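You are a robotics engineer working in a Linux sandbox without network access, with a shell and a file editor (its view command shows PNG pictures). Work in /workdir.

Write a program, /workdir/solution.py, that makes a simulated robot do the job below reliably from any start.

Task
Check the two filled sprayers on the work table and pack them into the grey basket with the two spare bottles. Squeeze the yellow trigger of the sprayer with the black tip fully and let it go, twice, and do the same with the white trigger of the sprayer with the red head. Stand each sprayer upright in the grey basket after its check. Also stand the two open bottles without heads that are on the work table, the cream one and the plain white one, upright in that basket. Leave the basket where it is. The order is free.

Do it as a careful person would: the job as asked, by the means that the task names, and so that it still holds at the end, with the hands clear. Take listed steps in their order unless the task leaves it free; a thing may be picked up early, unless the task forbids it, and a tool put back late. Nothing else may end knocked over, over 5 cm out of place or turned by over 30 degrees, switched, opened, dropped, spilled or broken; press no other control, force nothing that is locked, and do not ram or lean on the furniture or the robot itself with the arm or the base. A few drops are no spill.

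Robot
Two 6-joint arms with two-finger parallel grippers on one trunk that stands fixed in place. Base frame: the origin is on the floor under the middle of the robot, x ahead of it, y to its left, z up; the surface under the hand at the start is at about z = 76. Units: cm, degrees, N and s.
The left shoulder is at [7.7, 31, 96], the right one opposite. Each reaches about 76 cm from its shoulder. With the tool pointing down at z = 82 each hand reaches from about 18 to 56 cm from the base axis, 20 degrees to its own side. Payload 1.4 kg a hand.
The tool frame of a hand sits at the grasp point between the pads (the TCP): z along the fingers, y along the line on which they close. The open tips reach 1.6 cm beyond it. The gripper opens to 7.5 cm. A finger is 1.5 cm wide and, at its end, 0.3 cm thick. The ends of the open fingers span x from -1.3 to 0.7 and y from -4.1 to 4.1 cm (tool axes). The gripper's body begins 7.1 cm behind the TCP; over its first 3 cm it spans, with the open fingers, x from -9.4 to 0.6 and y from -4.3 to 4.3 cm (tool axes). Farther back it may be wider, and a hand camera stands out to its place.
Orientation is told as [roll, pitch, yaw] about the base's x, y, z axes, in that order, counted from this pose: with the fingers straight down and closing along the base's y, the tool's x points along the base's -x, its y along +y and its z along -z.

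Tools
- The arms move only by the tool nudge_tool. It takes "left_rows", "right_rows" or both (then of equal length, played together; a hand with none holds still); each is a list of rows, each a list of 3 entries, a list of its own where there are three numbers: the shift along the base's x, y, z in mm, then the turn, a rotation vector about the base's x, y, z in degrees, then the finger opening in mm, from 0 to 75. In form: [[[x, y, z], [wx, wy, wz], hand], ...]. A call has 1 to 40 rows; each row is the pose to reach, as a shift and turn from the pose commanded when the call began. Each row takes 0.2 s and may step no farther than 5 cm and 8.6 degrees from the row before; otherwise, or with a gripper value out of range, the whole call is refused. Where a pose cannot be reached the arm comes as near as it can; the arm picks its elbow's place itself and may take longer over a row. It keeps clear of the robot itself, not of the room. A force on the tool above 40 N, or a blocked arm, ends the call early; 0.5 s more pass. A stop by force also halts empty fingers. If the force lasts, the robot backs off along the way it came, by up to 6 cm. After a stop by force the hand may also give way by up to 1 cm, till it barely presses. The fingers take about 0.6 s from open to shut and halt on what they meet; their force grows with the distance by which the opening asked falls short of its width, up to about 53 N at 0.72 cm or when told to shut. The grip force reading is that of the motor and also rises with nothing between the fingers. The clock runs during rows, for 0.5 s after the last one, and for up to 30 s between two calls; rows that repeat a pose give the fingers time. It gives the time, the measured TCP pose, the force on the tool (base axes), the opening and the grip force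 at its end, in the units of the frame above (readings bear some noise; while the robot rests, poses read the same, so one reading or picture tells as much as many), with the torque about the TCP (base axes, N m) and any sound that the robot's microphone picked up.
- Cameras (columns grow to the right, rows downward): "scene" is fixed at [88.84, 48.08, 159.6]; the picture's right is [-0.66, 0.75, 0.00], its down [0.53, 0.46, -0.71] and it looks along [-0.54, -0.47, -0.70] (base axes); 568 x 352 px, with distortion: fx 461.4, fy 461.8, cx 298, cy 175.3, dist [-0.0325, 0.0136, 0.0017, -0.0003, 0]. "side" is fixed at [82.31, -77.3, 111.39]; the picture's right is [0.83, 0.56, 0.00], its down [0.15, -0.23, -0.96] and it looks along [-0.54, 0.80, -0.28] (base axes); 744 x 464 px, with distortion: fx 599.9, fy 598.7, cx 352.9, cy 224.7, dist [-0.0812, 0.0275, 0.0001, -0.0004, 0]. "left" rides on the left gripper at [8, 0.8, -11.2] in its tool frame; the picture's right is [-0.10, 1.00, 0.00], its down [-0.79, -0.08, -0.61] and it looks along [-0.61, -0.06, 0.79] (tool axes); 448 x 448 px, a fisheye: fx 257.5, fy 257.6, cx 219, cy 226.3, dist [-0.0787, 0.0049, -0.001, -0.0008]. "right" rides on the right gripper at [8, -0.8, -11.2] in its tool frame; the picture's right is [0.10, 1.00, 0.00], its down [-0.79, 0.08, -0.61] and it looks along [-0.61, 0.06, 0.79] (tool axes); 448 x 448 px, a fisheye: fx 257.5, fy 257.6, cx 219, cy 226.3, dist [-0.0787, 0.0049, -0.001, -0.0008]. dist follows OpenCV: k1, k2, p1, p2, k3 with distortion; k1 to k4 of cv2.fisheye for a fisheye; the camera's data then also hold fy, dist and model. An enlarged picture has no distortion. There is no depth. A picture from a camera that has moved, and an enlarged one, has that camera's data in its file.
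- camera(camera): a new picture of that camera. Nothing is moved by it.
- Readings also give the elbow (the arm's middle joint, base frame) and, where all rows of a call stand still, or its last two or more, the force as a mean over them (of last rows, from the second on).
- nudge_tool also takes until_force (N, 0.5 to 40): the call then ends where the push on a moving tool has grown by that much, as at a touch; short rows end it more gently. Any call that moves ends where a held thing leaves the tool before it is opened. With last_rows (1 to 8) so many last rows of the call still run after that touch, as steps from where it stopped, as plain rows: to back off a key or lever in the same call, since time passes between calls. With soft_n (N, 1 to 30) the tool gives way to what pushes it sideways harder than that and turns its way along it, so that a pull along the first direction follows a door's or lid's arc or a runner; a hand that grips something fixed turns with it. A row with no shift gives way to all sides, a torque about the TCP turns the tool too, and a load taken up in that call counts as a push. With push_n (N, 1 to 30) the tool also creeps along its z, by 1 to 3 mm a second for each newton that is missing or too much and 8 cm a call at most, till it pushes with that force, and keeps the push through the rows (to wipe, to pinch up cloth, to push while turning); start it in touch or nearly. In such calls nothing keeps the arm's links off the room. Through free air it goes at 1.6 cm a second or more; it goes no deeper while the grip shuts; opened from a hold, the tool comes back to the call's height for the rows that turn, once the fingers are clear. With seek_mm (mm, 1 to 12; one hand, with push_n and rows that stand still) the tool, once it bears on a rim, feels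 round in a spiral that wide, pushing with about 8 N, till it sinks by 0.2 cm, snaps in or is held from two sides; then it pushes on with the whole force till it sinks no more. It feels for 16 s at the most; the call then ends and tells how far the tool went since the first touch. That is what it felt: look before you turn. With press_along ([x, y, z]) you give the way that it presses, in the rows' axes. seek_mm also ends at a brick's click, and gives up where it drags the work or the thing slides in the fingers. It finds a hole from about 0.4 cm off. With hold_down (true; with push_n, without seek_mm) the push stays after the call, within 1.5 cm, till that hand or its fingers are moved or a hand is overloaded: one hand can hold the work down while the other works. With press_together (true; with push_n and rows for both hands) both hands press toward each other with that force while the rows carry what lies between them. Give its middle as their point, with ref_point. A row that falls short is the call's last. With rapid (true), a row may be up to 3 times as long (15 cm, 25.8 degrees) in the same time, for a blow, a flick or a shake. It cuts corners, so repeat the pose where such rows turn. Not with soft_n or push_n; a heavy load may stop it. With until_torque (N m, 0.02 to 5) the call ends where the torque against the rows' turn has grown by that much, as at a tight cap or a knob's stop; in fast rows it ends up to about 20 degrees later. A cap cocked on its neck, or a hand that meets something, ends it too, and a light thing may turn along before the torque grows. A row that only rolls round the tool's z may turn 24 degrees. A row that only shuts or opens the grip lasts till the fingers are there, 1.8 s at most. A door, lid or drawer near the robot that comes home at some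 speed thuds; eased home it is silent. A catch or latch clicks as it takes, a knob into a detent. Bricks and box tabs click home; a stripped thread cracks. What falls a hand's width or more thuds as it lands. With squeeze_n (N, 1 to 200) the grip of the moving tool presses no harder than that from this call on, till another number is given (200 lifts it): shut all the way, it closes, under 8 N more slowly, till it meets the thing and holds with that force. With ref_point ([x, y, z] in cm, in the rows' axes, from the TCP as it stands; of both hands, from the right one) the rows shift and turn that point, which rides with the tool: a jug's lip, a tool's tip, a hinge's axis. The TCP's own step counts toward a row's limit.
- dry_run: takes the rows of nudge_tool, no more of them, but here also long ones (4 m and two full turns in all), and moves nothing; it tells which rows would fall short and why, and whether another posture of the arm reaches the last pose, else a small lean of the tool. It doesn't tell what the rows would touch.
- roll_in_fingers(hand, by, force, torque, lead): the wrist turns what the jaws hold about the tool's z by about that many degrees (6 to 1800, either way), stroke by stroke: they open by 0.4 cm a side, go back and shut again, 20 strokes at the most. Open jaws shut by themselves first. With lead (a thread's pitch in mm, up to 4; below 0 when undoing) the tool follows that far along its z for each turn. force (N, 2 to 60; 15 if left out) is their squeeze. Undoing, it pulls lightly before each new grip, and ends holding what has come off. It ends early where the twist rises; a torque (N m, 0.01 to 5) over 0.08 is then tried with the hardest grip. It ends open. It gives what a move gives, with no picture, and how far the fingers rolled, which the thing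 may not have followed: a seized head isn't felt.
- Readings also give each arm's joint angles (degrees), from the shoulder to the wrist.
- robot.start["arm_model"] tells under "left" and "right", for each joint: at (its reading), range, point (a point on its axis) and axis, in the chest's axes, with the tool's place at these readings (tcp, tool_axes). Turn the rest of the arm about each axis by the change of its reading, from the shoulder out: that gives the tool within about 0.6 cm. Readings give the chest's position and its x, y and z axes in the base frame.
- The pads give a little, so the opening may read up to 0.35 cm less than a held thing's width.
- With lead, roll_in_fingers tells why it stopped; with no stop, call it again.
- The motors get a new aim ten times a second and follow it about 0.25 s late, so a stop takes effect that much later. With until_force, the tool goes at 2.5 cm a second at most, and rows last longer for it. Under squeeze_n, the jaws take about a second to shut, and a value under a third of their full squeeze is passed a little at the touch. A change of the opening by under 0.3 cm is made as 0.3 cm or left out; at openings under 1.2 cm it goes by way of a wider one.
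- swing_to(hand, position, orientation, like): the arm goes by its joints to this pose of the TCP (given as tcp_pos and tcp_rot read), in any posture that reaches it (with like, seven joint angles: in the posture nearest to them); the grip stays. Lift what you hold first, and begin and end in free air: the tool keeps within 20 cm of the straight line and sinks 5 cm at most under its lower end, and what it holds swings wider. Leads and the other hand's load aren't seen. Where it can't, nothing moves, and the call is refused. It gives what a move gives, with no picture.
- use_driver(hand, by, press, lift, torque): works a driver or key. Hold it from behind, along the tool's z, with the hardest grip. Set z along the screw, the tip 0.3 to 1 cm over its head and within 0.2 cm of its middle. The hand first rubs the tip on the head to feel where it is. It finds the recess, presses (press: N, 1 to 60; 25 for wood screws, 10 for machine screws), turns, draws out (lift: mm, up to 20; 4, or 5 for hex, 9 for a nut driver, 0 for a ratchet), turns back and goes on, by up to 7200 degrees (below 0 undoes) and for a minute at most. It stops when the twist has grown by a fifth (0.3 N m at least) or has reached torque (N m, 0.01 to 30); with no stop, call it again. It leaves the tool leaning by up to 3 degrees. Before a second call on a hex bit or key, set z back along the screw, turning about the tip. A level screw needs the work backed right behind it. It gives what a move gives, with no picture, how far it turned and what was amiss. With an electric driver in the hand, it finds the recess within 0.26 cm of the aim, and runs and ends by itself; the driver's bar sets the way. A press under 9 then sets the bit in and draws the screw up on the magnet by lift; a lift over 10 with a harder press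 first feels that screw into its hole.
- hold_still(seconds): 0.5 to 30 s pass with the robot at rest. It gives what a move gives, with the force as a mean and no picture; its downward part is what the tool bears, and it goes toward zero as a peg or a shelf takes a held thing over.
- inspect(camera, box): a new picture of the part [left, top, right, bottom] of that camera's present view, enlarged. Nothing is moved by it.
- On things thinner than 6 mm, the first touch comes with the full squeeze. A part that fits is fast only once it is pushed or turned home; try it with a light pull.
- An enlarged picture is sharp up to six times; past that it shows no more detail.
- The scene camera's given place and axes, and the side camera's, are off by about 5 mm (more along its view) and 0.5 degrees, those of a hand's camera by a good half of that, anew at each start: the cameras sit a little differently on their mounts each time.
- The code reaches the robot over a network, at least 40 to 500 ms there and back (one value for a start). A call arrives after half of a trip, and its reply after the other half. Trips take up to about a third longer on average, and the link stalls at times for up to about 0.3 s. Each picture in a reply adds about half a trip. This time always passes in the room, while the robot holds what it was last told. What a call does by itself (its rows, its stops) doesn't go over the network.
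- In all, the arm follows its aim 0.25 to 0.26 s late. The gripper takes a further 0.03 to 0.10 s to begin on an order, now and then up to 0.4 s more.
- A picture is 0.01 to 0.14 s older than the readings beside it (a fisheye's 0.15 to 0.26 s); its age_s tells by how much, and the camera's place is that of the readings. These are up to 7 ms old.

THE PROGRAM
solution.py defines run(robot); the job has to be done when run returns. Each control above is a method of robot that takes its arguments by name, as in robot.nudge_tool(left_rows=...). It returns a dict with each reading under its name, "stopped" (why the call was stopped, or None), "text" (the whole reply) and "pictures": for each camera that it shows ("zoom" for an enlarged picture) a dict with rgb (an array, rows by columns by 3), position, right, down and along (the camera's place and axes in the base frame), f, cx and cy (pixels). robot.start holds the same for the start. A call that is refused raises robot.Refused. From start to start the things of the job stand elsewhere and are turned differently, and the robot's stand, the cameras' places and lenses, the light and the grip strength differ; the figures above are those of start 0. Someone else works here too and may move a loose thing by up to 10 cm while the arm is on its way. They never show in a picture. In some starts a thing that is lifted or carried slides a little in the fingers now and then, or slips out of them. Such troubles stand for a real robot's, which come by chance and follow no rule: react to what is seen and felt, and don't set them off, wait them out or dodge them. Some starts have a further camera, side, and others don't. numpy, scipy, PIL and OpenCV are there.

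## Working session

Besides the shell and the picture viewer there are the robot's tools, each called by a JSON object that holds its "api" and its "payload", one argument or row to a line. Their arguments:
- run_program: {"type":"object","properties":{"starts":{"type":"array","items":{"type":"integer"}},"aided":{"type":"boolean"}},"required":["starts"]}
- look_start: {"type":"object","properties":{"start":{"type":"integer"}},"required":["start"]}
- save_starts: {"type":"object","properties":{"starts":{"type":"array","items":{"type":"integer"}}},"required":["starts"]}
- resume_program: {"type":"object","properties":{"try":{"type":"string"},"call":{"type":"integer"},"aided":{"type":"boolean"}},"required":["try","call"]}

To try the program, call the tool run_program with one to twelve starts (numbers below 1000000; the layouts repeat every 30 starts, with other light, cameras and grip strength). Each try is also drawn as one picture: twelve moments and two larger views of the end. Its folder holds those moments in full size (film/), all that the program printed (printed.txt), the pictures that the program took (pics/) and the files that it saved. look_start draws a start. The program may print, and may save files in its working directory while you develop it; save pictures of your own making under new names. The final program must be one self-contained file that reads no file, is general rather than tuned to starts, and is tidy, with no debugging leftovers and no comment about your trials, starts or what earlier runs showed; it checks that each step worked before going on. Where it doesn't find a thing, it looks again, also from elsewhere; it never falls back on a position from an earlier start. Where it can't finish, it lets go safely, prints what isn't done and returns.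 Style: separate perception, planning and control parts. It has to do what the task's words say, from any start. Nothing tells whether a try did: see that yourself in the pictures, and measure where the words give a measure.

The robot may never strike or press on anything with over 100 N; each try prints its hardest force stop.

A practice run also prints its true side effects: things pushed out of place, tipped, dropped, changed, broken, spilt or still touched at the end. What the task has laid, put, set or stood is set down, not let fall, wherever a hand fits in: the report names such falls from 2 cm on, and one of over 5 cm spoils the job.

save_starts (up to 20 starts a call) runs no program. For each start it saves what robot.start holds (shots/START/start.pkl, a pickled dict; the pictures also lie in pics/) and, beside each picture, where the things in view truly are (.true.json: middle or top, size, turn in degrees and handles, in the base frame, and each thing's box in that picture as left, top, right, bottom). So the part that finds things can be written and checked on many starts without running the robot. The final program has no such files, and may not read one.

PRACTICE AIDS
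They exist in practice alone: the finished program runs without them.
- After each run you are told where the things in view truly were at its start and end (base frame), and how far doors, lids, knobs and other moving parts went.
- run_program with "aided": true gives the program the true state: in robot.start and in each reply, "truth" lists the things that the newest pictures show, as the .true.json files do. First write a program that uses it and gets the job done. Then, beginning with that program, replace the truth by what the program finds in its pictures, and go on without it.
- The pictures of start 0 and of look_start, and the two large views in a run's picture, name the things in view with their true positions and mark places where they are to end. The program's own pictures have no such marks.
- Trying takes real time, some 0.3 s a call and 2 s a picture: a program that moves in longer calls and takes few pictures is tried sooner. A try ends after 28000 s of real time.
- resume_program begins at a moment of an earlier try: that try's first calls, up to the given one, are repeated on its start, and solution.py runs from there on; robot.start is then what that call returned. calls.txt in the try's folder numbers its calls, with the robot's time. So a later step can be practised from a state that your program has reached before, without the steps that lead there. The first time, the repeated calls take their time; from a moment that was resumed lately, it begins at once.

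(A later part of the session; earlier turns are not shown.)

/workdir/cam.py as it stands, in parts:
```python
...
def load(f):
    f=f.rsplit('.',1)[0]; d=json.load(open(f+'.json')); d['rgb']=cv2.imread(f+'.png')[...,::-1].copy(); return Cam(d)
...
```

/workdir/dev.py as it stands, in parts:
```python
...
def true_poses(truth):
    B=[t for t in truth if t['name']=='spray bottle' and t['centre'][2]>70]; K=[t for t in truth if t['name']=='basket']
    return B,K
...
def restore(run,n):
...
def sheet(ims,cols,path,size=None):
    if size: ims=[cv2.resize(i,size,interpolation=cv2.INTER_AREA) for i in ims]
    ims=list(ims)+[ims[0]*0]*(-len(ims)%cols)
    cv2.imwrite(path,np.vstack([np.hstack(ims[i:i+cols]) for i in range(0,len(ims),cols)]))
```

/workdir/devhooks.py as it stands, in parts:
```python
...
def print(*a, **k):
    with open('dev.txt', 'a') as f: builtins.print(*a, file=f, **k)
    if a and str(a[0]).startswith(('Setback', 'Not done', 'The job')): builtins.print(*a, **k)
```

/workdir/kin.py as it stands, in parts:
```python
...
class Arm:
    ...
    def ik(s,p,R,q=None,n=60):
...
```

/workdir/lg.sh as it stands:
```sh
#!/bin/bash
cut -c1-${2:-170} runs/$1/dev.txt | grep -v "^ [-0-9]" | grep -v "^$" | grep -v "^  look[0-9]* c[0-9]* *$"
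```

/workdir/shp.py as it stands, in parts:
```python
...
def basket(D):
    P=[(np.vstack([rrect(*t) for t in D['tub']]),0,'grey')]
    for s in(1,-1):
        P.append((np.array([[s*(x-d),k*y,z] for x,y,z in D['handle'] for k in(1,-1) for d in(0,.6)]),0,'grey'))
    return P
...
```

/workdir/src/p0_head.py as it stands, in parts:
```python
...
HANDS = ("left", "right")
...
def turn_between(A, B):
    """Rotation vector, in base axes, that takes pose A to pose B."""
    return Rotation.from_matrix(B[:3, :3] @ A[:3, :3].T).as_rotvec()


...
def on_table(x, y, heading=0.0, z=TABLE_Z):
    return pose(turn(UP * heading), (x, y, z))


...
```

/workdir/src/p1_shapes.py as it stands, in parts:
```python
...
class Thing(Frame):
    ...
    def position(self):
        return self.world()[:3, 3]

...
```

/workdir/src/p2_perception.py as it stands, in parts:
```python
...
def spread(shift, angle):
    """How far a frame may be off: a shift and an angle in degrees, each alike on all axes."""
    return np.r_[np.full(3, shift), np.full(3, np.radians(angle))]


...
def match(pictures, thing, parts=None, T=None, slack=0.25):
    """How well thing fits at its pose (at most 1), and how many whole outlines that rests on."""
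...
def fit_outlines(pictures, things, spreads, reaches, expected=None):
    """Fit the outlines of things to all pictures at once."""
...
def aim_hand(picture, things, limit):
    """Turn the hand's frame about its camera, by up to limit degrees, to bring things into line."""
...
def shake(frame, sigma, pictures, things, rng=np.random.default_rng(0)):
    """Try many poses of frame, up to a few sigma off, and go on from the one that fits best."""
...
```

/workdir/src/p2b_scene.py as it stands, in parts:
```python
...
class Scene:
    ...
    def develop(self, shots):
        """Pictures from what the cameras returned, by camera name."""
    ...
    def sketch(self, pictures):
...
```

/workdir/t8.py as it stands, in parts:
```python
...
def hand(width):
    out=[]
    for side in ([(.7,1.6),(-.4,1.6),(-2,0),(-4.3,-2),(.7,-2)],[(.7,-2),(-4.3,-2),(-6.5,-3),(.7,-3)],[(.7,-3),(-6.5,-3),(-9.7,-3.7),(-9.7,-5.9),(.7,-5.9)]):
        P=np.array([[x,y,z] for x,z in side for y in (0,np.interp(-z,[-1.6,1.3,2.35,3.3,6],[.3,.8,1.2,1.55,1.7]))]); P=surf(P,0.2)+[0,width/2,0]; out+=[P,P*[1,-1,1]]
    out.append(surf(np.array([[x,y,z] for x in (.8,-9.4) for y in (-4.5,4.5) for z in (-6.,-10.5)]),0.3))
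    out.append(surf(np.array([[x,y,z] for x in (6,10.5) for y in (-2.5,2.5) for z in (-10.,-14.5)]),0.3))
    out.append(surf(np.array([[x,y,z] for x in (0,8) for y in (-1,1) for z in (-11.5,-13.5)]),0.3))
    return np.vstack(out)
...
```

{"api": "run_program", "payload": {
  "starts": [1,6],
  "aided": true
}}

```text
start 1: the program ran to its end; ended at 455 s after 224 calls; force stops 0; side effects: none; picture: runs/012_start1/film.png
truly, at the start (base frame, cm): black-tipped spray head trigger middle [37.0, 35.5, 92.4], turned to -0.0 degrees (shut 0.0, open 20.0); spray bottle middle [37.0, 32.0, 83.7], turned -90.0 degrees; grey basket top [42.0, 0.5, 76.3], turned -168.0 degrees; red spray head trigger middle [37.0, -25.5, 92.4], turned to -0.0 degrees (shut 0.0, open 20.0); spray bottle middle [37.0, -22.0, 83.7], turned 90.0 degrees; spray bottle middle [52.0, -21.0, 83.7], turned -90.0 degrees; spray bottle middle [66.8, 34.4, 83.7], turned 173.0 degrees; black-tipped spray head nozzle middle [37.0, 36.9, 96.3], turned to 90.0 degrees (shut 0.0, open 90.0); red spray head middle [37.0, -22.4, 86.8], turned 90.0 degrees; black-tipped spray head middle [37.0, 32.4, 86.8], turned -90.0 degrees; red spray head nozzle middle [37.0, -26.9, 96.3], turned to 90.0 degrees (shut 0.0, open 90.0); basket middle [42.0, 0.5, 81.3], turned -168.0 degrees; sponge middle [60.0, 65.0, 77.6]
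truly, at the end (base frame, cm): black-tipped spray head trigger middle [40.1, 7.6, 92.7], turned to -0.0 degrees (shut 0.0, open 20.0); spray bottle middle [38.4, 4.6, 84.0], turned -119.0 degrees; grey basket top [42.0, 0.5, 76.3], turned -168.0 degrees; red spray head trigger middle [48.6, -5.4, 92.7], turned to -0.0 degrees (shut 0.0, open 20.0); spray bottle middle [45.9, -3.2, 84.0], turned 140.0 degrees; spray bottle middle [34.6, -5.9, 84.0], turned -63.0 degrees; spray bottle middle [50.0, 6.8, 84.0], turned 140.0 degrees; black-tipped spray head middle [38.6, 5.0, 87.1], turned -119.0 degrees; red spray head middle [46.2, -3.4, 87.1], turned 140.0 degrees; red spray head nozzle middle [49.6, -6.3, 96.6], turned to 90.0 degrees (shut 0.0, open 90.0); basket middle [42.0, 0.5, 81.3], turned -168.0 degrees; black-tipped spray head nozzle middle [40.8, 8.9, 96.6], turned to 90.0 degrees (shut 0.0, open 90.0)
truly, parts that move: black-tipped spray head trigger turns from 0 (shut) to 20 (open) degrees: -0 at the start, -0 to 20 on the way, -0 at the end; red spray head trigger turns from 0 (shut) to 20 (open) degrees: -0 at the start, -0 to 20 on the way, -0 at the end; black-tipped spray head nozzle turns from 0 (shut) to 90 (open) degrees: 90 at the start, 90 to 90 on the way, 90 at the end; red spray head nozzle turns from 0 (shut) to 90 (open) degrees: 90 at the start, 90 to 90 on the way, 90 at the end
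Setback: the hand's camera does not make out the sprayer with the black tip.
Setback: the hand's camera does not make out the sprayer with the black tip.
Setback: the hand's camera does not make out the sprayer with the black tip.
The job is done.

start 6: the program ran to its end; ended at 288 s after 131 calls; force stops 0; side effects: none; picture: runs/012_start6/film.png
truly, at the start (base frame, cm): black-tipped spray head trigger middle [32.0, 30.4, 92.4], turned to -0.0 degrees (shut 0.0, open 20.0); spray bottle middle [32.0, 27.0, 83.7], turned -90.0 degrees; grey basket top [50.6, 2.9, 76.3], turned 1.0 degrees; red spray head trigger middle [32.0, -30.5, 92.4], turned to -0.0 degrees (shut 0.0, open 20.0); spray bottle middle [32.0, -27.0, 83.7], turned 90.0 degrees; spray bottle middle [55.1, -30.9, 83.7], turned 92.0 degrees; spray bottle middle [55.2, 32.4, 83.7], turned 91.0 degrees; red spray head middle [32.0, -27.4, 86.8], turned 90.0 degrees; black-tipped spray head middle [32.0, 27.4, 86.8], turned -90.0 degrees; red spray head nozzle middle [32.0, -31.9, 96.3], turned to 90.0 degrees (shut 0.0, open 90.0); black-tipped spray head nozzle middle [32.0, 31.9, 96.3], turned to 90.0 degrees (shut 0.0, open 90.0); basket middle [50.6, 2.9, 81.3], turned 1.0 degrees
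truly, at the end (base frame, cm): black-tipped spray head trigger middle [35.5, 29.7, 92.4], turned to -0.0 degrees (shut 0.0, open 20.0); spray bottle middle [34.9, 26.3, 83.7], turned -100.0 degrees; grey basket top [50.6, 2.9, 76.3], turned 1.0 degrees; red spray head trigger middle [38.7, -31.5, 92.4], turned to -0.0 degrees (shut 0.0, open 20.0); spray bottle middle [38.4, -28.1, 83.7], turned 96.0 degrees; spray bottle middle [57.3, -31.2, 83.7], turned 90.0 degrees; spray bottle middle [41.5, -1.8, 84.0], turned 46.0 degrees; red spray head middle [38.4, -28.5, 86.8], turned 96.0 degrees; red spray head nozzle middle [38.9, -32.9, 96.3], turned to 90.0 degrees (shut 0.0, open 90.0); black-tipped spray head nozzle middle [35.8, 31.1, 96.3], turned to 90.0 degrees (shut 0.0, open 90.0); black-tipped spray head middle [35.0, 26.7, 86.8], turned -100.0 degrees; basket middle [50.6, 2.9, 81.3], turned 1.0 degrees
truly, parts that move: black-tipped spray head trigger turns from 0 (shut) to 20 (open) degrees: -0 at the start, -0 to 20 on the way, -0 at the end; red spray head trigger turns from 0 (shut) to 20 (open) degrees: -0 at the start, -0 to -0 on the way, -0 at the end; red spray head nozzle turns from 0 (shut) to 90 (open) degrees: 90 at the start, 90 to 90 on the way, 90 at the end; black-tipped spray head nozzle turns from 0 (shut) to 90 (open) degrees: 90 at the start, 90 to 90 on the way, 90 at the end; seedling turns from -85 (shut) to 85 (open) degrees: 0 at the start, 0 to 0 on the way, 0 at the end; seedling turns from -85 (shut) to 85 (open) degrees: 0 at the start, 0 to 0 on the way, 0 at the end; seedling turns from -85 (shut) to 85 (open) degrees: 0 at the start, 0 to 0 on the way, 0 at the end
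Setback: the sprayer with the black tip is not where it was.
Setback: the second open bottle is not where it was.
Setback: the sprayer with the red head is not where it was.
Setback: the hand's camera does not make out the sprayer with the red head.
Not done: the sprayer with the red head is not checked; the sprayer with the red head is not in the basket; the sprayer with the black tip is not in the basket; the second open bottle is not in the basket.
```

```bash
cd /workdir && ./lg.sh 012_start1 130; echo ======; ./lg.sh 012_start6 130
```

```text
   detect grey basket [41.5  1.2 76. ] 0.61 2.0
   detect sprayer with the red head [ 36.5 -21.5  76. ] 0.59 2.0
   detect sprayer with the black tip [36.4 33.2 76. ] 0.56 1.71
   detect first open bottle [66.5 35.6 76. ] 0.86 2.0
   detect second open bottle [ 51.6 -20.4  76. ] 0.9 1.84
PICK first open bottle left 1.8 pitch 135 [ 0.   0.  12.8]
   settle 5.69 0.56r 0.23 sag [-0.1  0.1 -0.6]
   gripped 3.42 16.0
   settle 1.65r 0.42 sag [0.3 0.1 1.4]
  look004 c16 n bottle[0.1, -0.3, -0.0] tilt 1/1
   load 3.42 [-0.06  0.03 12.81] 134 z 77.69 q [0.86 1.  ]
  look005 c20 n bottle[0.1, -0.4, -0.1] tilt 0/1
   load 3.42 [ 0.02  0.02 12.78] 135 z 87.54 q [0.7 1. ]
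PLACE [8.9 4.7 0.3]
   settle 0.89 0.06 sag [-0.  -0.2  0.8]
   settle 1.34 0.16 sag [ 0.   0.  -0.5]
  look006 c25 n bottle[-0.1, -0.4, -0.1] tilt 1/1
   load 3.42 [ 0.03  0.02 12.78] 134 z 76.34 q [0.7 1. ]
CHECK sprayer with the red head right 1.7
   settle 2.17r 0.24 0.15 0.35 0.07 sag [0.2 0.  0.4]
   settle 1.96 0.24r 0.34 0.27 0.16 0.06 sag [-0.  -0.1 -0.1]
   settle 0.04r 0.26 0.15 sag [0.2 0.  0.3]
   !! ['heard: click']
  look011 c49 red-trig 20.0
   squeezed 4.75 20.0
   released 7.49 0.0
   settle 0.43r 0.39 0.06 sag [0.4 0.2 0.6]
   !! ['heard: click']
  look013 c56 red-trig 20.0
   squeezed 4.75 20.0
  look014 c58 red head[0.2, -0.5, 0.0]
   released 7.49 0.0
   settle 0.25 sag [0.2 0.4 0.3]
PICK sprayer with the red head left 1.6 pitch 125 [ 0.8  0.  18.4]
   settle 5.20r 0.17 sag [-0.2 -0.4 -0.2]
   gripped 1.82 42.9
   settle 2.10r 1.48r 0.73 0.72 0.37 sag [-0.1 -1.   4.9]
  look017 c73 red head[0.1, -0.2, -0.1] tilt 2/2
   load 1.82 [ 6.000e-01 -1.000e-02  1.826e+01] 125 z 77.63 q [0.75 0.66]
  look018 c76 red head[-0.1, -0.1, -0.2] tilt 5/6
   load 1.82 [ 0.6  -0.02 18.25] 125 z 88.48 q [0.71 0.69]
PLACE [ 3.  -4.7  0.3]
   settle 1.43r 0.17 sag [ 0.5 -0.5  4. ]
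   settle 1.41r 0.75 0.31 0.32 0.13 sag [ 0.8 -0.9  3. ]
  look019 c84 red head[-0.1, -0.3, -0.1] tilt 0/0
   load 1.82 [ 0.62 -0.02 18.27] 125 z 76.33 q [0.73 0.69]
  look020 c88 red head[0.3, -0.5, -0.3]
CHECK sprayer with the black tip left 1.8
   settle 2.98r 0.82 0.19 0.19 0.25 0.30 0.10 sag [-0.2 -0.1 -0. ]
   settle 1.82r 0.96 0.10 sag [ 0.2 -0.1  0.7]
Setback: the hand's camera does not make out the sprayer with the black tip.
CHECK sprayer with the black tip left 1.6
   settle 2.27r 0.91 0.51 0.56 0.21 0.13 sag [ 0.1 -0.1  0.3]
   settle 1.87 0.58 0.28 0.29 0.34 0.05 sag [-0.1 -0.2  0. ]
   settle 0.30r 0.06 sag [-0.1 -0.2  0.1]
Setback: the hand's camera does not make out the sprayer with the black tip.
  look029 c130 lack tip[-0.2, -0.5, -0.0]
CHECK sprayer with the black tip left 1.5
   settle 2.24 0.65r 0.37 0.48 0.12 sag [ 0.1 -0.2  0.1]
   settle 1.86r 0.69 0.27 0.27 0.32 0.09 sag [-0.1 -0.3 -0. ]
Setback: the hand's camera does not make out the sprayer with the black tip.
  look033 c150 lack tip[-0.3, -0.6, -0.0]
CHECK sprayer with the black tip left 1.6
  look034 c153 lack tip[-0.3, -0.5, -0.0]
   settle 2.28 0.85 0.31 0.15 0.15 sag [ 0.  -0.2  0.2]
  look035 c158 lack tip[-0.3, -0.5, -0.0]
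   settle 1.81 0.47r 0.18 0.22 0.25 0.22 0.10 sag [-0.  -0.3  0. ]
  look036 c165 lack tip[-0.3, -0.5, -0.0]
   settle 0.14r 0.13 sag [-0.1 -0.3  0.1]
   !! ['heard: click']
  look037 c169 bla-trig 20.0 lack tip[-0.2, -0.6, -0.1]
   squeezed 4.79 20.0
   released 7.49 0.0
   settle 0.35 0.08 sag [-0.1 -0.5 -0.1]
   !! ['heard: click']
  look039 c174 bla-trig 20.0 lack tip[-0.3, -0.5, -0.1]
   squeezed 4.79 20.0
   released 7.26 0.0
   settle 0.30r 0.17 sag [-0.  -0.6  0.1]
PICK sprayer with the black tip right 1.4 pitch 105 [ 0.8  0.  18.4]
   settle 6.12r 0.25 sag [0.2 0.5 0. ]
   gripped 1.82 42.9
   settle 2.06r 1.97r 1.21r 0.53 sag [0.3 1.1 5.7]
  look043 c191 lack tip[-0.2, -0.1, 0.2] tilt 1/1
   load 1.82 [ 9.000e-01 -1.000e-02  1.847e+01] 106 z 77.7 q [0.49 0.65]
  look044 c194 lack tip[-0.2, -0.5, -0.2] tilt 2/3
   load 1.82 [ 0.88  0.   18.47] 106 z 88.43 q [0.44 0.63]
PLACE [-3.   4.7  0.3]
   settle 0.90r 0.19 sag [0.7 0.8 5. ]
   settle 1.19 0.14 sag [1.1 0.9 3.7]
  look045 c199 lack tip[0.2, 0.7, 0.1] tilt 10/1
   load 1.82 [ 1.59  0.09 18.08] 114 z 76.65 q [0.69 0.63]
PICK second open bottle right 1.9 pitch 145 [ 0.   0.  12.8]
   settle 4.69 0.27 sag [0.7 0.4 0.7]
   gripped 3.5 16.5
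   settle 1.17 0.09 sag [0.7 0.4 1.9]
  look049 c212 n bottle[0.3, 0.1, -0.7] tilt 2/2
   load 3.5 [-0.4  -0.03 13.16] 145 z 77.43 q [0.92 1.  ]
  look050 c215 n bottle[-0.3, -0.1, -0.3] tilt 1/1
   load 3.5 [-0.36 -0.   13.06] 145 z 88.66 q [0.65 1.  ]
PLACE [-8.9 -4.7  0.3]
   settle 1.54 0.63 0.08 sag [0.6 0.6 0.5]
   settle 0.13 sag [0.4 0.6 0.5]
  look051 c220 y basket[-0.4, -0.3, -0.0] n bottle[-0.1, -0.1, -0.3] tilt 0/1
   load 3.5 [-0.35 -0.   13.21] 145 z 76.09 q [0.66 1.  ]
The job is done.
======
   detect grey basket [50.6  3.3 76. ] 0.75 2.0
   detect sprayer with the red head [ 32.1 -26.4  76. ] 0.72 1.73
   detect sprayer with the black tip [32.  27.3 76. ] 0.73 2.0
   detect first open bottle [55.1 32.6 76. ] 0.8 1.8
   detect second open bottle [ 55.1 -30.4  76. ] 0.81 1.68
PICK first open bottle left 1.9 pitch 145 [ 0.   0.  12.8]
   settle 5.99 0.63 0.37 0.32 0.58 0.48 0.27 sag [0.2 0.1 0.4]
   gripped 3.39 16.6
   settle 0.95 0.06 sag [0.4 0.1 1.3]
  look004 c20 n bottle[0.2, 0.1, -0.2] tilt 2/1
   load 3.39 [-0.28  0.04 13.28] 144 z 77.99 q [0.88 1.  ]
  look005 c24 n bottle[0.4, 0.1, -0.3] tilt 1/1
   load 3.39 [-0.17  0.05 13.28] 145 z 87.37 q [0.67 1.  ]
PLACE [-8.9 -4.7  0.3]
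   settle 0.53 0.48 0.33 0.38 0.36 0.36 0.37 sag [ 0.1 -0.1  0.3]
   settle 0.76 0.12 sag [ 0.1  0.1 -0.3]
  look006 c35 n bottle[0.2, 0.1, -0.3] tilt 0/0
   load 3.38 [-0.18  0.05 13.31] 145 z 76.15 q [0.68 1.  ]
PICK sprayer with the red head right 1.3 pitch 165 [ 1.5  0.  18.4]
   settle 5.94r 0.24 sag [-0.1  0.   0. ]
   gripped 1.83 39.2
   settle 0.79 0.14 sag [0.3 0.1 0.7]
  look010 c49 red head[0.2, 0.3, -0.2] tilt 1/1
   load 1.83 [ 1.71 -0.   18.29] 166 z 78.2 q [0.69 0.87]
  look011 c51 red head[0.1, 0.3, -0.1] tilt 2/2
   load 1.83 [ 1.72 -0.   18.29] 166 z 78.06 q [0.73 0.88]
   settle 0.29 sag [0.2 0.  0.6]
  look012 c54 red head[0.1, 0.2, -0.1] tilt 0/0
   load 1.83 [ 1.710e+00 -1.000e-02  1.828e+01] 166 z 76.0 q [0.73 0.88]
PICK sprayer with the black tip left 1.4 pitch 160 [ 0.8  0.  18.4]
   settle 5.44r 0.31 0.20 sag [0.  0.1 0.2]
   gripped 1.81 38.9
   settle 1.05r 0.23 sag [0.6 0.1 1.3]
  look016 c69 lack tip[0.2, 0.0, -0.0] tilt 1/0
   load 1.81 [8.000e-01 1.000e-02 1.822e+01] 160 z 77.97 q [0.66 0.87]
  look017 c71 lack tip[0.4, -0.2, -0.0] tilt 1/0
   load 1.81 [ 0.8   0.02 18.2 ] 160 z 78.55 q [0.59 0.88]
   settle 0.46 0.21 sag [0.3 0.2 0.8]
  look018 c75 lack tip[0.4, -0.2, -0.1] tilt 0/1
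   load 1.81 [ 0.83  0.05 18.18] 160 z 76.04 q [0.58 0.88]
CHECK sprayer with the black tip left 1.4
   settle 3.35r 0.18 0.07 sag [-0.   0.   0.4]
   settle 1.76 0.60 0.10 sag [0.4 0.2 0.9]
   settle 0.08r 0.13 sag [0.3 0.2 0.9]
   !! ['heard: click']
  look023 c91 bla-trig 20.0
   squeezed 4.77 20.0
   released 7.5 0.0
   settle 0.47r 0.26 0.13 sag [-0.1  0.2  0.3]
   !! ['heard: click']
  look025 c97 bla-trig 20.0
   squeezed 4.77 20.0
   released 7.46 0.0
   settle 0.39r 0.22 sag [0.1 0.2 0.7]
PICK sprayer with the black tip right 1.6 pitch 110 [ 0.8  0.  18.4]
Setback: the sprayer with the black tip is not where it was.
  look028 c112 red head[0.6, 0.8, -0.0] lack tip[0.5, 0.3, -0.0] n bottle[0.4, 0.5, -0.0] n bottle[0.4, 0.9, -0.0]
PICK second open bottle right 1.6 pitch 145 [ 0.   0.  12.8]
  look029 c115 y basket[0.5, 0.5, -0.0] red head[0.6, 0.9, -0.0] lack tip[0.5, 0.4, -0.0] n bottle[0.4, 0.5, -0.0] n bottle[0.4, 0
Setback: the second open bottle is not where it was.
  look030 c120 red head[0.7, 0.9, -0.0] lack tip[0.5, 0.4, -0.0] n bottle[0.5, 0.6, -0.0] n bottle[0.5, 1.0, 0.0]
CHECK sprayer with the red head right 1.9
  look031 c123 y basket[0.5, 0.6, -0.0] red head[0.6, 0.9, -0.2] tilt 0/2 lack tip[0.6, 0.5, -0.0] n bottle[0.5, 0.6, -0.0] n bott
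Setback: the sprayer with the red head is not where it was.
  look032 c128 red head[0.6, 0.8, 0.0] lack tip[0.5, 0.3, -0.0] n bottle[0.5, 0.5, -0.0] n bottle[0.5, 0.9, -0.0]
CHECK sprayer with the red head right 1.8
  look033 c131 y basket[0.5, 0.5, -0.0] red head[0.6, 0.9, -0.0] lack tip[0.5, 0.3, -0.0] n bottle[0.5, 0.5, -0.0] n bottle[0.5, 0
Setback: the hand's camera does not make out the sprayer with the red head.
Not done: the sprayer with the red head is not checked; the sprayer with the red head is not in the basket; the sprayer with the b
```

```bash
cd /workdir && grep -n -B3 -A1 Setback runs/012_start6/dev.txt | cut -c1-150 | head -40; grep -B3 Setback runs/012_start1/dev.txt | cut -c1-150 | head -5; python3 - <<'E'
import cv2,numpy as np
from dev import sheet
r=lambda f:cv2.imread(f)
ims=[r('runs/012_start1/look023.jpg')[:,:672],r('runs/012_start1/look028.jpg')[:,:672],r('runs/012_start1/look045.jpg')[:,:672],r('runs/012_start6/look027.jpg')[:,:672],r('runs/012_start6/look031.jpg')[:,:672],r('runs/012_start6/look033.jpg')[:,:672]]
sheet(ims,3,'v/a.png',(560,560))
E
```

```text
140- 0.95/1.0 0.81/1.0 0.11/1.4   detect sprayer with the black tip [35.2 26.4 76. ] 0.17 1.34
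141- 0.70/1.0 0.95/1.0
142-  look027 c106 
143:Setback: the sprayer with the black tip is not where it was.
144- 0.52/3.8   detect grey basket [50.9  3.2 76. ] 0.51 3.82
--
156- 0.74/1.6 0.42/0.5   detect sprayer with the red head [ 38.4 -26.1  76. ] 0.43 0.51
157- 0.70/1.0 0.61/1.3 0.66/1.9
158-  look029 c115 y basket[0.5, 0.5, -0.0] red head[0.6, 0.9, -0.0] lack tip[0.5, 0.4, -0.0] n bottle[0.4, 0.5, -0.0] n bottle[0.4, 0.9, 0.0]
159:Setback: the second open bottle is not where it was.
160- 0.48/3.8   detect grey basket [51.1  3.5 76. ] 0.48 3.81
--
171- 0.69/1.4 0.28/1.9   detect sprayer with the red head [ 39.1 -26.9  76. ] 0.27 1.86
172- 0.69/1.0 0.70/1.0 0.93/1.0
173-  look031 c123 y basket[0.5, 0.6, -0.0] red head[0.6, 0.9, -0.2] tilt 0/2 lack tip[0.6, 0.5, -0.0] n bottle[0.5, 0.6, -0.0] n bottle[0.5, 1.0, 0.0
174:Setback: the sprayer with the red head is not where it was.
175- 0.53/3.8   detect grey basket [51.1  3.4 76. ] 0.54 3.83
--
182- 0.70/1.6 0.44/1.9   detect sprayer with the red head [ 39.1 -27.2  76. ] 0.46 1.89
183- 0.70/1.0 0.63/1.4 0.70/1.6
184-  look033 c131 y basket[0.5, 0.5, -0.0] red head[0.6, 0.9, -0.0] lack tip[0.5, 0.3, -0.0] n bottle[0.5, 0.5, -0.0] n bottle[0.5, 0.8, -0.0]
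185:Setback: the hand's camera does not make out the sprayer with the red head.
186-Not done: the sprayer with the red head is not checked; the sprayer with the red head is not in the basket; the sprayer with the black tip is not 
 0.23/0.4   detect first open bottle [52.9  3.9 76. ] 0.21 0.42
 0.00/0.0
  look023 c101 
Setback: the hand's camera does not make out the sprayer with the black tip.
--
```

View /workdir/v/a.png

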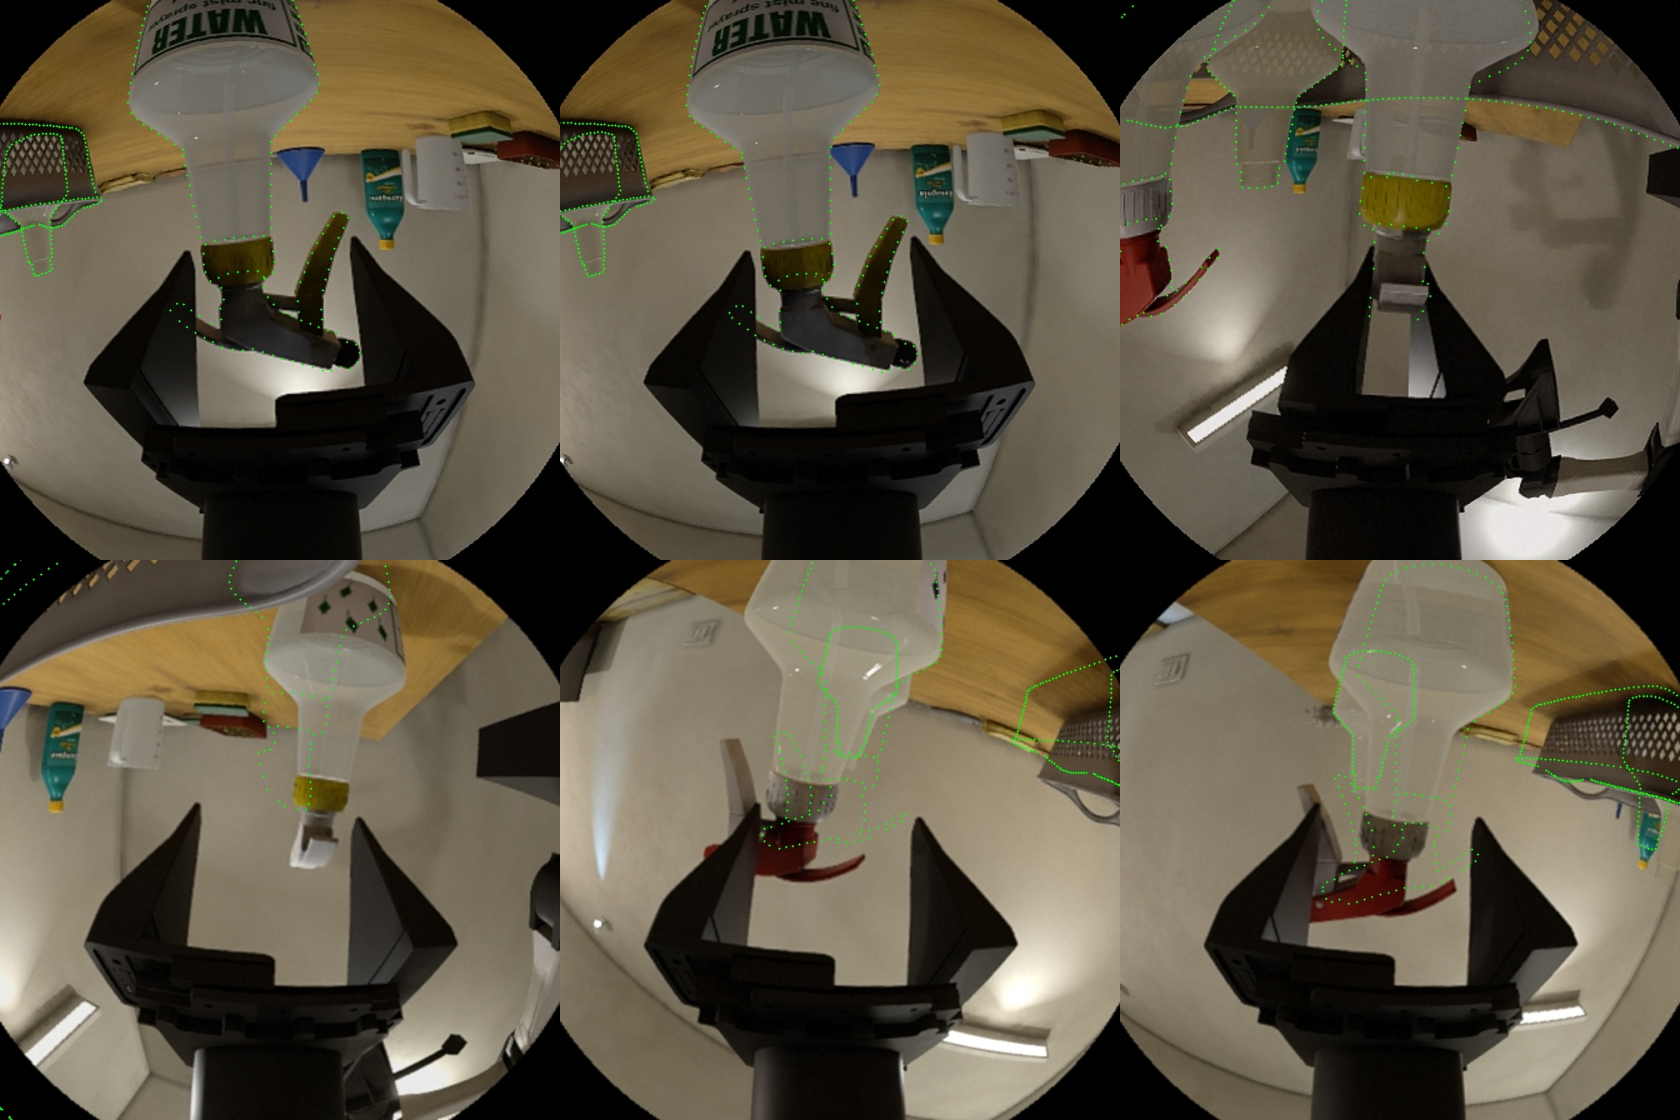

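```bash
cd /workdir && cat kin.py | head -60; python3 - <<'E'
import pickle
L=pickle.load(open('runs/012_start6/look027.pkl','rb'))
for t in L['truth'][:6]: print({k:v for k,v in t.items() if k not in ('box',)})
print(L['shots']['right'].keys())
s=pickle.load(open('runs/012_start6/start.pkl','rb')); print(s['arm_model']['right'])
E
```

```text
import numpy as np, pickle
from scipy.spatial.transform import Rotation as Rot
R0=np.diag([-1.,1,-1])
def rpy2R(r): return Rot.from_euler('xyz',r,degrees=True).as_matrix()@R0
def R2rpy(R): return Rot.from_matrix(R@R0).as_euler('xyz',degrees=True)
def rodr(a,t):
    K=np.array([[0,-a[2],a[1]],[a[2],0,-a[0]],[-a[1],a[0],0]])
    return np.eye(3)+np.sin(t)*K+(1-np.cos(t))*K@K
class Arm:
    def __init__(s,start,h):
        m=start['arm_model'][h]; k=[0,1,3,4,5,6]
        C=np.array(start['chest axes']).T; c=np.array(start['chest position'])
        s.at=np.array(m['at'])[k]; s.rng=np.array(m['range'])[k]
        s.pt=np.array(m['point'])[k]@C.T+c; s.ax=np.array(m['axis'])[k]@C.T
        s.ax/=np.linalg.norm(s.ax,axis=1)[:,None]
        s.tcp=C@np.array(m['tcp'])+c; s.R=C@np.array(m['tool_axes']).T
    def fk(s,q):
        R=np.eye(3); t=np.zeros(3); P=[];A=[]
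        for i in range(6):
            P.append(R@s.pt[i]+t); A.append(R@s.ax[i])
            r=rodr(s.ax[i],np.radians(q[i]-s.at[i]))
            t=t+R@(s.pt[i]-r@s.pt[i]); R=R@r
        return R@s.tcp+t,R@s.R,np.array(P),np.array(A)
    def ik(s,p,R,q=None,n=60):
        q=(s.at if q is None else q).copy()
        for _ in range(n):
            pp,RR,P,A=s.fk(q)
            e=np.r_[p-pp,20*Rot.from_matrix(R@RR.T).as_rotvec()]
            if np.linalg.norm(e)<1e-2: break
            J=np.c_[np.cross(A,pp-P),20*A].T
            d=np.degrees(J.T@np.linalg.solve(J@J.T+0.3*np.eye(6),e))
            d*=min(1,20/np.abs(d).max())
            q=np.clip(q+d,s.rng[:,0],s.rng[:,1])
        return q,np.linalg.norm(e)
if __name__=='__main__':
    st=pickle.load(open('shots/0/start.pkl','rb'))
    a=Arm(st,'left')
    np.set_printoptions(precision=1,suppress=True,linewidth=160)
    p,R,P,A=a.fk(np.array([0,0,90,90,90,0.])); print(p,R,P,A)
    for x in (27,32,37,42):
        for pitch in (30,45,60,75,90):
            out=[]
            for back in (0,4,8):
                R=rpy2R([0,-pitch,0]); q,e=a.ik(np.array([x,27,91.])-back*R[:,2],R); out.append(f'{q} {e:.1f}')
            print(x,pitch,*out)
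    for pitch in (0,10,20,30,45,60):
      for z in (90,105):
        for x in np.arange(45,90,.5):
            q,e=a.ik(np.array([x,30,z]),rpy2R([0,-pitch,0]))
            if e>.1: break
        print('pitch',pitch,'z',z,'reach',x-6.5,q)
{'name': 'black-tipped spray head trigger', 'centre': [35.5, 29.7, 92.4], 'handles': [[35.7, 30.6, 91.1]], 'moves': 'turns', 'axis': [-0.98, 0.18, 0.0], 'pivot': [35.5, 29.5, 94.9], 'now': -0.0, 'shut_open': [0.0, 20.0]}
{'name': 'spray bottle', 'centre': [34.9, 26.3, 83.7], 'size': [9.1, 9.1, 15.5], 'yaw': -100.0, 'tilt': 0, 'foot_top_z': [76.0, 91.5]}
{'name': 'grey basket', 'top': [50.6, 2.9, 76.3], 'size': [27.6, 19.2], 'yaw': 1.0}
{'name': 'red spray head trigger', 'centre': [37.2, -30.2, 92.4], 'handles': [[37.0, -31.2, 91.1]], 'moves': 'turns', 'axis': [0.97, -0.24, 0.0], 'pivot': [37.2, -30.0, 94.9], 'now': -0.0, 'shut_open': [0.0, 20.0]}
{'name': 'spray bottle', 'centre': [38.0, -26.9, 83.7], 'size': [9.1, 9.1, 15.5], 'yaw': 76.0, 'tilt': 0, 'foot_top_z': [76.0, 91.5]}
{'name': 'spray bottle', 'centre': [55.1, -30.9, 83.7], 'size': [9.1, 9.1, 15.5], 'yaw': 92.0, 'tilt': 0, 'foot_top_z': [76.0, 91.5]}
dict_keys(['position', 'right', 'down', 'along', 'f', 'cx', 'cy', 'fy', 'dist', 'model', 'age_s', 'rgb'])
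{'at': [27.23, 9.23, 0.0, 89.85, 80.51, 89.62, 27.24], 'range': [[-148.0, 173.0], [-88.0, 118.0], [0.0, 0.0], [2.0, 175.0], [-88.0, 88.0], [2.0, 178.0], [-118.0, 118.0]], 'point': [[6.0, -30.0, -4.09], [7.78, -29.08, 0.0], [7.78, -29.08, 0.0], [11.54, -27.14, 26.06], [33.9, -15.64, 28.12], [37.46, -13.81, 20.74], [33.96, -15.59, 17.19]], 'axis': [[0.0, 0.0, 1.0], [-0.4576, 0.8892, 0.0], [0.0, 0.0, 0.0], [-0.4576, 0.8892, 0.0], [-0.4576, 0.8892, 0.0], [-0.8891, -0.4576, -0.0072], [0.0034, 0.0092, -1.0]], 'slides': [False, False, False, False, False, False, False], 'tcp': [29.6, -15.47, 4.07], 'tool_axes': [[-1.0, 0.0001, -0.0034], [0.0001, 1.0, 0.0092], [0.0034, 0.0092, -1.0]]}
```

```bash
cd /workdir && cat > he.py <<'E'
# true hand error per look, from fits to the true poses
from dev import *
import kin,os
def set_truth(sc,truth):
    B,K=true_poses(truth); used=[]
    if K: sc.basket.T=on_table(*K[0]['centre'][:2],np.radians(K[0]['yaw'])); used.append(sc.basket)
    for t in sc.bottles:
        if not B: break
        b=min(B,key=lambda b:np.hypot(*(t.position()[:2]-b['centre'][:2])))
        if t.parent is None and np.hypot(*(t.position()[:2]-b['centre'][:2]))<5 and b['tilt']<2:
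            t.T=on_table(*b['centre'][:2],np.radians(b['yaw']+180),b['foot_top_z'][0]); t.found=True; used.append(t)
    return used
def measure(run):
    out=[]; s=pickle.load(open(f'{run}/start.pkl','rb')); K={h:kin.Arm(s,h) for h in HANDS}; good={}
    for f in sorted(glob.glob(run+'/look*.pkl')):
        n=int(f[-7:-4]); sc,L=restore(run,n); used=set_truth(sc,L['truth'])
        for h in HANDS:
            if h not in L['shots']: continue
            arm=sc.arms[h]; pic=sc.develop({h:L['shots'][h]})[0]; best=None
            for T0 in [arm.hand.T]+good.get(h,[])[-1:]+good.get(h,[])[:1]:
              for k in (0,1):
                arm.hand.T=T0.copy()
                if n==1 or k: aim_hand(pic,used,9); 
                sc.sketch([pic]); shake(arm.hand,spread(0.6,1.5),[pic],used); sc.sketch([pic])
                fit_outlines([pic],used,{arm.hand:spread(1,3)},(9,6,4,3,2,2))
                m=[match([pic],t,slack=0.15) for t in used]; sco=sum(a*b for a,b in m)
                if best is None or sco>best[0]: best=(sco,arm.hand.T.copy(),sum(b for a,b in m))
                if best[0]>0.6*best[2]: break
              if best[0]>0.6*best[2]: break
            R=arm.reading.T; q,e=K[h].ik(R[:3,3],R[:3,:3]); E=best[1]
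            if best[0]>0.45*best[2] and best[2]>0.8:
                good.setdefault(h,[]).append(E); out.append(dict(h=h,n=n,q=q,E=E,R=R.copy(),sco=best[0],seen=best[2],load=0 if arm.load is None else 2 if arm.load.has_head else 1,ike=e))
    pickle.dump(out,open(run+'/he.pkl','wb')); return out
if __name__=='__main__':
  for run in sys.argv[1:]:
    out=measure(run); last={}
    for o in sorted(out,key=lambda o:o['h']):
        if o['h'] in last and np.abs(last[o['h']]-o['q']).max()<8: continue
        last[o['h']]=o['q']
        print(o['h'][0],o['n'],o['q'].round().astype(int),'L',o['load'],o['E'][:3,3].round(1),np.degrees(turn_between(np.eye(4),o['E'])).round(1),f"{o['sco']:.1f}/{o['seen']:.1f}")
E
(OMP_NUM_THREADS=1 python3 he.py runs/012_start1 > /tmp/a.txt & OMP_NUM_THREADS=1 python3 he.py runs/012_start6 > /tmp/b.txt; wait); cat /tmp/a.txt; echo; cat /tmp/b.txt
```

```text
l 1 [  1 -24  96  78  86  -6] L 0 [0.4 0.  0.4] [ 0.4  2.5 -0.1] 0.7/1.0
l 2 [-4 35 79 17 90 -1] L 0 [ 0.8 -0.3  0.4] [-0.2  2.4 -0.3] 0.8/1.0
l 3 [-5 48 66 18 89 -1] L 0 [ 0.7 -0.3  0.5] [0.2 2.5 0.3] 0.8/1.0
l 5 [27 17 89 26 89  0] L 1 [0.9 0.5 0.4] [-0.6  3.3 -0. ] 0.7/0.9
l 6 [ 28  23 109  -1  89   0] L 1 [1.  0.2 0. ] [-1.1  2.  -0.2] 0.6/0.9
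l 7 [ 28  14 114   3  89   0] L 0 [0.8 0.5 0.5] [ 0.1  2.8 -0.1] 1.2/1.9
l 15 [ 50  37  71  23  56 -26] L 0 [ 1.4  0.6 -0.2] [ 0.7  2.8 -1.6] 0.8/1.3
l 16 [ 53  45  63  21  57 -25] L 0 [ 1.5  0.6 -0.3] [ 0.8  2.7 -1.4] 0.6/1.0
l 19 [ 41  20 104  -2  90   1] L 2 [1.2 0.8 0.5] [-0.   3.3  0.2] 0.7/1.2
l 20 [ 41   9 110  -3  90   1] L 0 [1.2 0.7 0.5] [-0.4  3.   0.4] 1.2/1.7
l 21 [-15 -60 169   1  75  -5] L 0 [ 1.2 -0.3  0.7] [ 0.2  1.5 -0.3] 1.0/2.1
l 24 [ -1 -24  94  77  85  -7] L 0 [ 0.6 -0.   0.5] [ 0.3  2.  -0. ] 2.3/3.2
l 25 [-17 -56 170  -3  73  -7] L 0 [ 1.2 -0.3  0.7] [ 0.2  1.9 -0.5] 0.9/2.0
l 26 [-14 -45 170 -14  78  -5] L 0 [ 1.2 -0.3  0.7] [ 0.3  2.1 -0.2] 0.7/1.6
l 29 [ -1 -24  94  77  85  -7] L 0 [0.6 0.1 0.5] [ 0.3  2.1 -0.1] 2.3/3.2
l 34 [-16 -57 170  -2  75  -6] L 0 [ 1.3 -0.2  0.7] [ 0.2  1.8 -0.4] 1.0/2.0
r 1 [  1 -25  96  77  87  -6] L 0 [ 0.3 -0.   0.4] [-0.2  1.7  0.5] 0.7/0.9
r 8 [ 35 -45 167  -7 126  14] L 0 [ 0.8 -0.4  0.7] [ 0.7  1.  -0.2] 1.2/1.9
r 9 [ 27 -39 167 -15 115  10] L 0 [ 0.8 -0.3  0.6] [0.6 1.3 0.2] 1.2/1.9
r 10 [ 23 -31 168 -25 110   8] L 0 [ 0.9 -0.2  0.6] [0.3 1.5 0.3] 1.0/1.7
r 24 [  4 -25  94  78  89  -3] L 0 [ 0.6 -0.1  0.4] [-0.1  1.6  1. ] 2.3/2.8
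r 45 [ 42  11 133 -41  72  -6] L 2 [ 1.4 -0.3  0.1] [1.  2.1 1.9] 0.6/1.0
r 46 [ 39   0 141 -44  69  -7] L 0 [ 1.3 -0.4  0.1] [0.2 2.1 1.6] 1.1/1.6
r 47 [ 11  17 100  27  89  -2] L 0 [0.5 0.  0.3] [0.1 1.8 1.1] 1.6/1.9
r 50 [ 40  -3 102  43  91  -1] L 1 [ 0.9 -0.6  0.3] [0.4 2.  0.7] 1.1/1.5
r 51 [ 42   3 125  14  91   0] L 1 [ 0.6 -0.6  0.3] [0.3 2.4 0.5] 1.0/1.4
r 52 [ 42  -5 125  23  91   0] L 0 [ 0.7 -0.6  0.3] [0.6 2.1 0.6] 1.8/2.8
Traceback (most recent call last):
  File "/workdir/he.py", line 36, in <module>
    out=measure(run); last={}
  File "/workdir/he.py", line 23, in measure
    if n==1 or k: aim_hand(pic,used,9);
                  ~~~~~~~~^^^^^^^^^^^^
  File "/workdir/src/p2_perception.py", line 396, in aim_hand
    camera.hand.T = camera.hand.T @ camera.T @ inverse(turns[total.argmax()]) @ inverse(camera.T)
                                                             ^^^^^^^^^^^^
AttributeError: 'int' object has no attribute 'argmax'
```

```bash
cd /workdir && sed -i 's/^            if h not in L\[.shots.\]: continue/            if h not in L["shots"] or not used: continue/' he.py && python3 - <<'E'
p='/workdir/he.py'; s=open(p).read()
s=s.replace("""    for t in sc.bottles:
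        if not B: break""","""    if not any(t.found for t in sc.things):
        R=sorted([b for b in B if b['centre'][1]<0],key=lambda b:b['centre'][0]); Lf=sorted([b for b in B if b['centre'][1]>0],key=lambda b:b['centre'][0])
        if len(R)==2 and len(Lf)==2:
            for t,b in zip(sc.bottles,[R[0],Lf[0],R[1],Lf[1]]): t.T=on_table(*b['centre'][:2])
        sc.basket.found=bool(K)
    for t in sc.bottles:
        if not B: break""")
open(p,'w').write(s)
E
(OMP_NUM_THREADS=1 python3 he.py runs/009_start8 runs/009_start12 runs/009_start27 > /tmp/a.txt & OMP_NUM_THREADS=1 python3 he.py runs/012_start6 > /tmp/b.txt; wait); cat /tmp/b.txt; echo; cat /tmp/a.txt
```

```text
l 1 [  1 -25  96  77  87  -6] L 0 [-0.1  0.1 -0.7] [-2.2 -3.  -1.3] 2.1/2.9
l 2 [-4 23 91 33 87 -2] L 0 [-0.1  0.1 -0.8] [-2.1 -2.5 -1.4] 1.0/1.3
l 3 [-3 33 87 28 87 -2] L 0 [-0.1 -0.1 -0.8] [-2.  -2.6 -1.4] 0.9/1.3
l 5 [40 26 70 51 87 -2] L 1 [-0.6 -0.6 -0.2] [-2.5 -2.3 -1.3] 1.5/1.9
l 6 [40 28 95 25 86 -3] L 1 [-0.4 -0.8 -0.6] [-2.8 -2.6 -1. ] 1.1/1.7
l 14 [ 12  -4 105  80 108 102] L 0 [ 0.1 -0.2 -0.4] [ 3.7 -1.6 -1.9] 0.8/1.0
l 19 [  9   5  98  78 108  84] L 0 [-0.  -0.2 -0.2] [ 3.  -2.8 -1.8] 0.8/1.0
l 20 [-10 -53 163   9  73 -13] L 0 [-0.5  0.1 -1.1] [-2.6 -2.8 -0.9] 1.2/2.3
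l 28 [  0 -23  96  78  84  -8] L 0 [-0.1  0.2 -0.6] [-2.3 -2.9 -1.3] 2.3/3.2
r 1 [  1 -24  96  77  87  -6] L 0 [0.7 0.3 1. ] [-1.8  4.8 -1.4] 2.6/3.3
r 8 [ -2  -3 100  82  70 -90] L 0 [-0.1 -0.   0.3] [-3.7 -1.6  0.4] 2.3/3.0
r 9 [  3  -5 115  66  76 -86] L 0 [-0.   0.1  0.5] [-4.1 -1.1  0. ] 1.7/2.2
r 11 [  4   6  99  68  79 -71] L 2 [0.2 0.  0.5] [-4.6  0.1 -0.6] 1.1/1.3
r 27 [ 57  31  97 -17  73  -8] L 0 [ 3.3 -1.9  0.1] [ 0.3  6.7 -0.9] 0.7/1.1
r 28 [  6 -27  97  79  94   0] L 0 [0.6 0.  1.1] [-1.7  5.1 -2. ] 2.1/2.7
r 29 [  3  20 103  18  81 -23] L 0 [0.9 0.  1. ] [-2.8  3.8 -0.8] 1.2/1.5
r 30 [ 15 -26 104  68 104   3] L 0 [ 0.8 -0.2  1.1] [-1.2  5.2 -2.7] 2.2/2.8
r 33 [ 13 -35 170 -27 106   4] L 0 [ 2.2 -0.2  1.4] [-0.7  4.8 -3.8] 1.0/1.9

l 1 [  1 -25  96  77  87  -6] L 0 [0.4 0.2 0. ] [-1.7  0.7  3.5] 2.3/3.4
l 3 [  8 -56 169  -2  97   7] L 0 [0.7 0.2 0.1] [-1.9 -0.   3.3] 1.0/1.7
l 5 [ -8  24  86  42  68 -29] L 0 [ 0.2 -0.2  0.3] [-1.2  1.5  3.2] 1.5/2.0
l 7 [ -3  10  87  85  69 -87] L 0 [0.1 0.2 0.1] [0.8 1.5 3.1] 2.0/2.7
r 1 [  2 -25  95  77  87  -5] L 0 [-0.1  0.1 -0.2] [-0.6 -2.  -1.4] 3.4/4.1
r 2 [  9 -52 168  -1 101   6] L 0 [-0.2  0.  -0.5] [-0.8 -2.2 -1.3] 1.0/1.6
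r 4 [ 6 29 81 39 99 15] L 0 [ 0.  -0.1 -0.4] [-0.9 -1.4 -0.8] 1.1/1.2
r 6 [ -13   11   91   85   57 -101] L 0 [-0.  -0.1 -0.1] [ 1.8 -0.8 -2.2] 2.7/3.7
l 1 [  1 -25  96  78  86  -6] L 0 [0.6 0.1 0.3] [-1.   2.2 -0.2] 2.3/3.4
l 3 [  3 -32 171 -34  91   1] L 0 [ 1.2 -0.1  0.5] [-1.6  2.2  0.1] 0.8/1.5
l 5 [ 16  23 104   4 121  24] L 0 [0.7 0.2 0.4] [-1.8  0.5  1.9] 0.8/1.3
r 1 [  1 -24  96  77  87  -6] L 0 [0.4 0.3 0.8] [-1.2  2.5 -1. ] 2.7/3.6
r 2 [  6 -37 171 -28  97   2] L 0 [ 1.4 -0.   0.9] [-0.5  2.6 -1.8] 1.2/2.2
r 4 [-12  21  97  22  64 -27] L 0 [0.6 0.3 0.6] [-2.1  1.4  0.6] 1.4/2.0
l 1 [  1 -25  96  78  86  -6] L 0 [ 0.1  0.2 -0.5] [-0.7 -1.   2.8] 2.5/3.7
l 3 [ 25 -45 168  -9 111  13] L 0 [-0.1 -0.  -0.7] [-0.3 -1.4  2.7] 0.9/1.6
l 4 [ 9 37 76 23 89  2] L 0 [-0.1 -0.2 -0.4] [-0.2 -0.1  3.2] 0.8/1.1
r 1 [  1 -24  96  77  87  -5] L 0 [-0.  -0.  -0.5] [ 1.1 -2.   2.4] 2.8/3.9
r 2 [-17 -49 168  -4  73  -9] L 0 [-0.2 -0.1 -0.8] [ 1.1 -2.1  2.5] 1.3/2.4
r 5 [-8 31 77 39 88 -3] L 0 [-0.3  0.2 -0.4] [ 0.7 -1.1  2. ] 1.0/1.1
r 6 [ 10  11  92  82 122  99] L 0 [-0.1  0.2 -0.3] [-1.8 -1.1  3.7] 1.5/2.0
r 7 [ 50  38  68  29  60 -28] L 0 [ 0.   0.5 -0.1] [ 2.5 -0.7  1.7] 0.7/0.9
```

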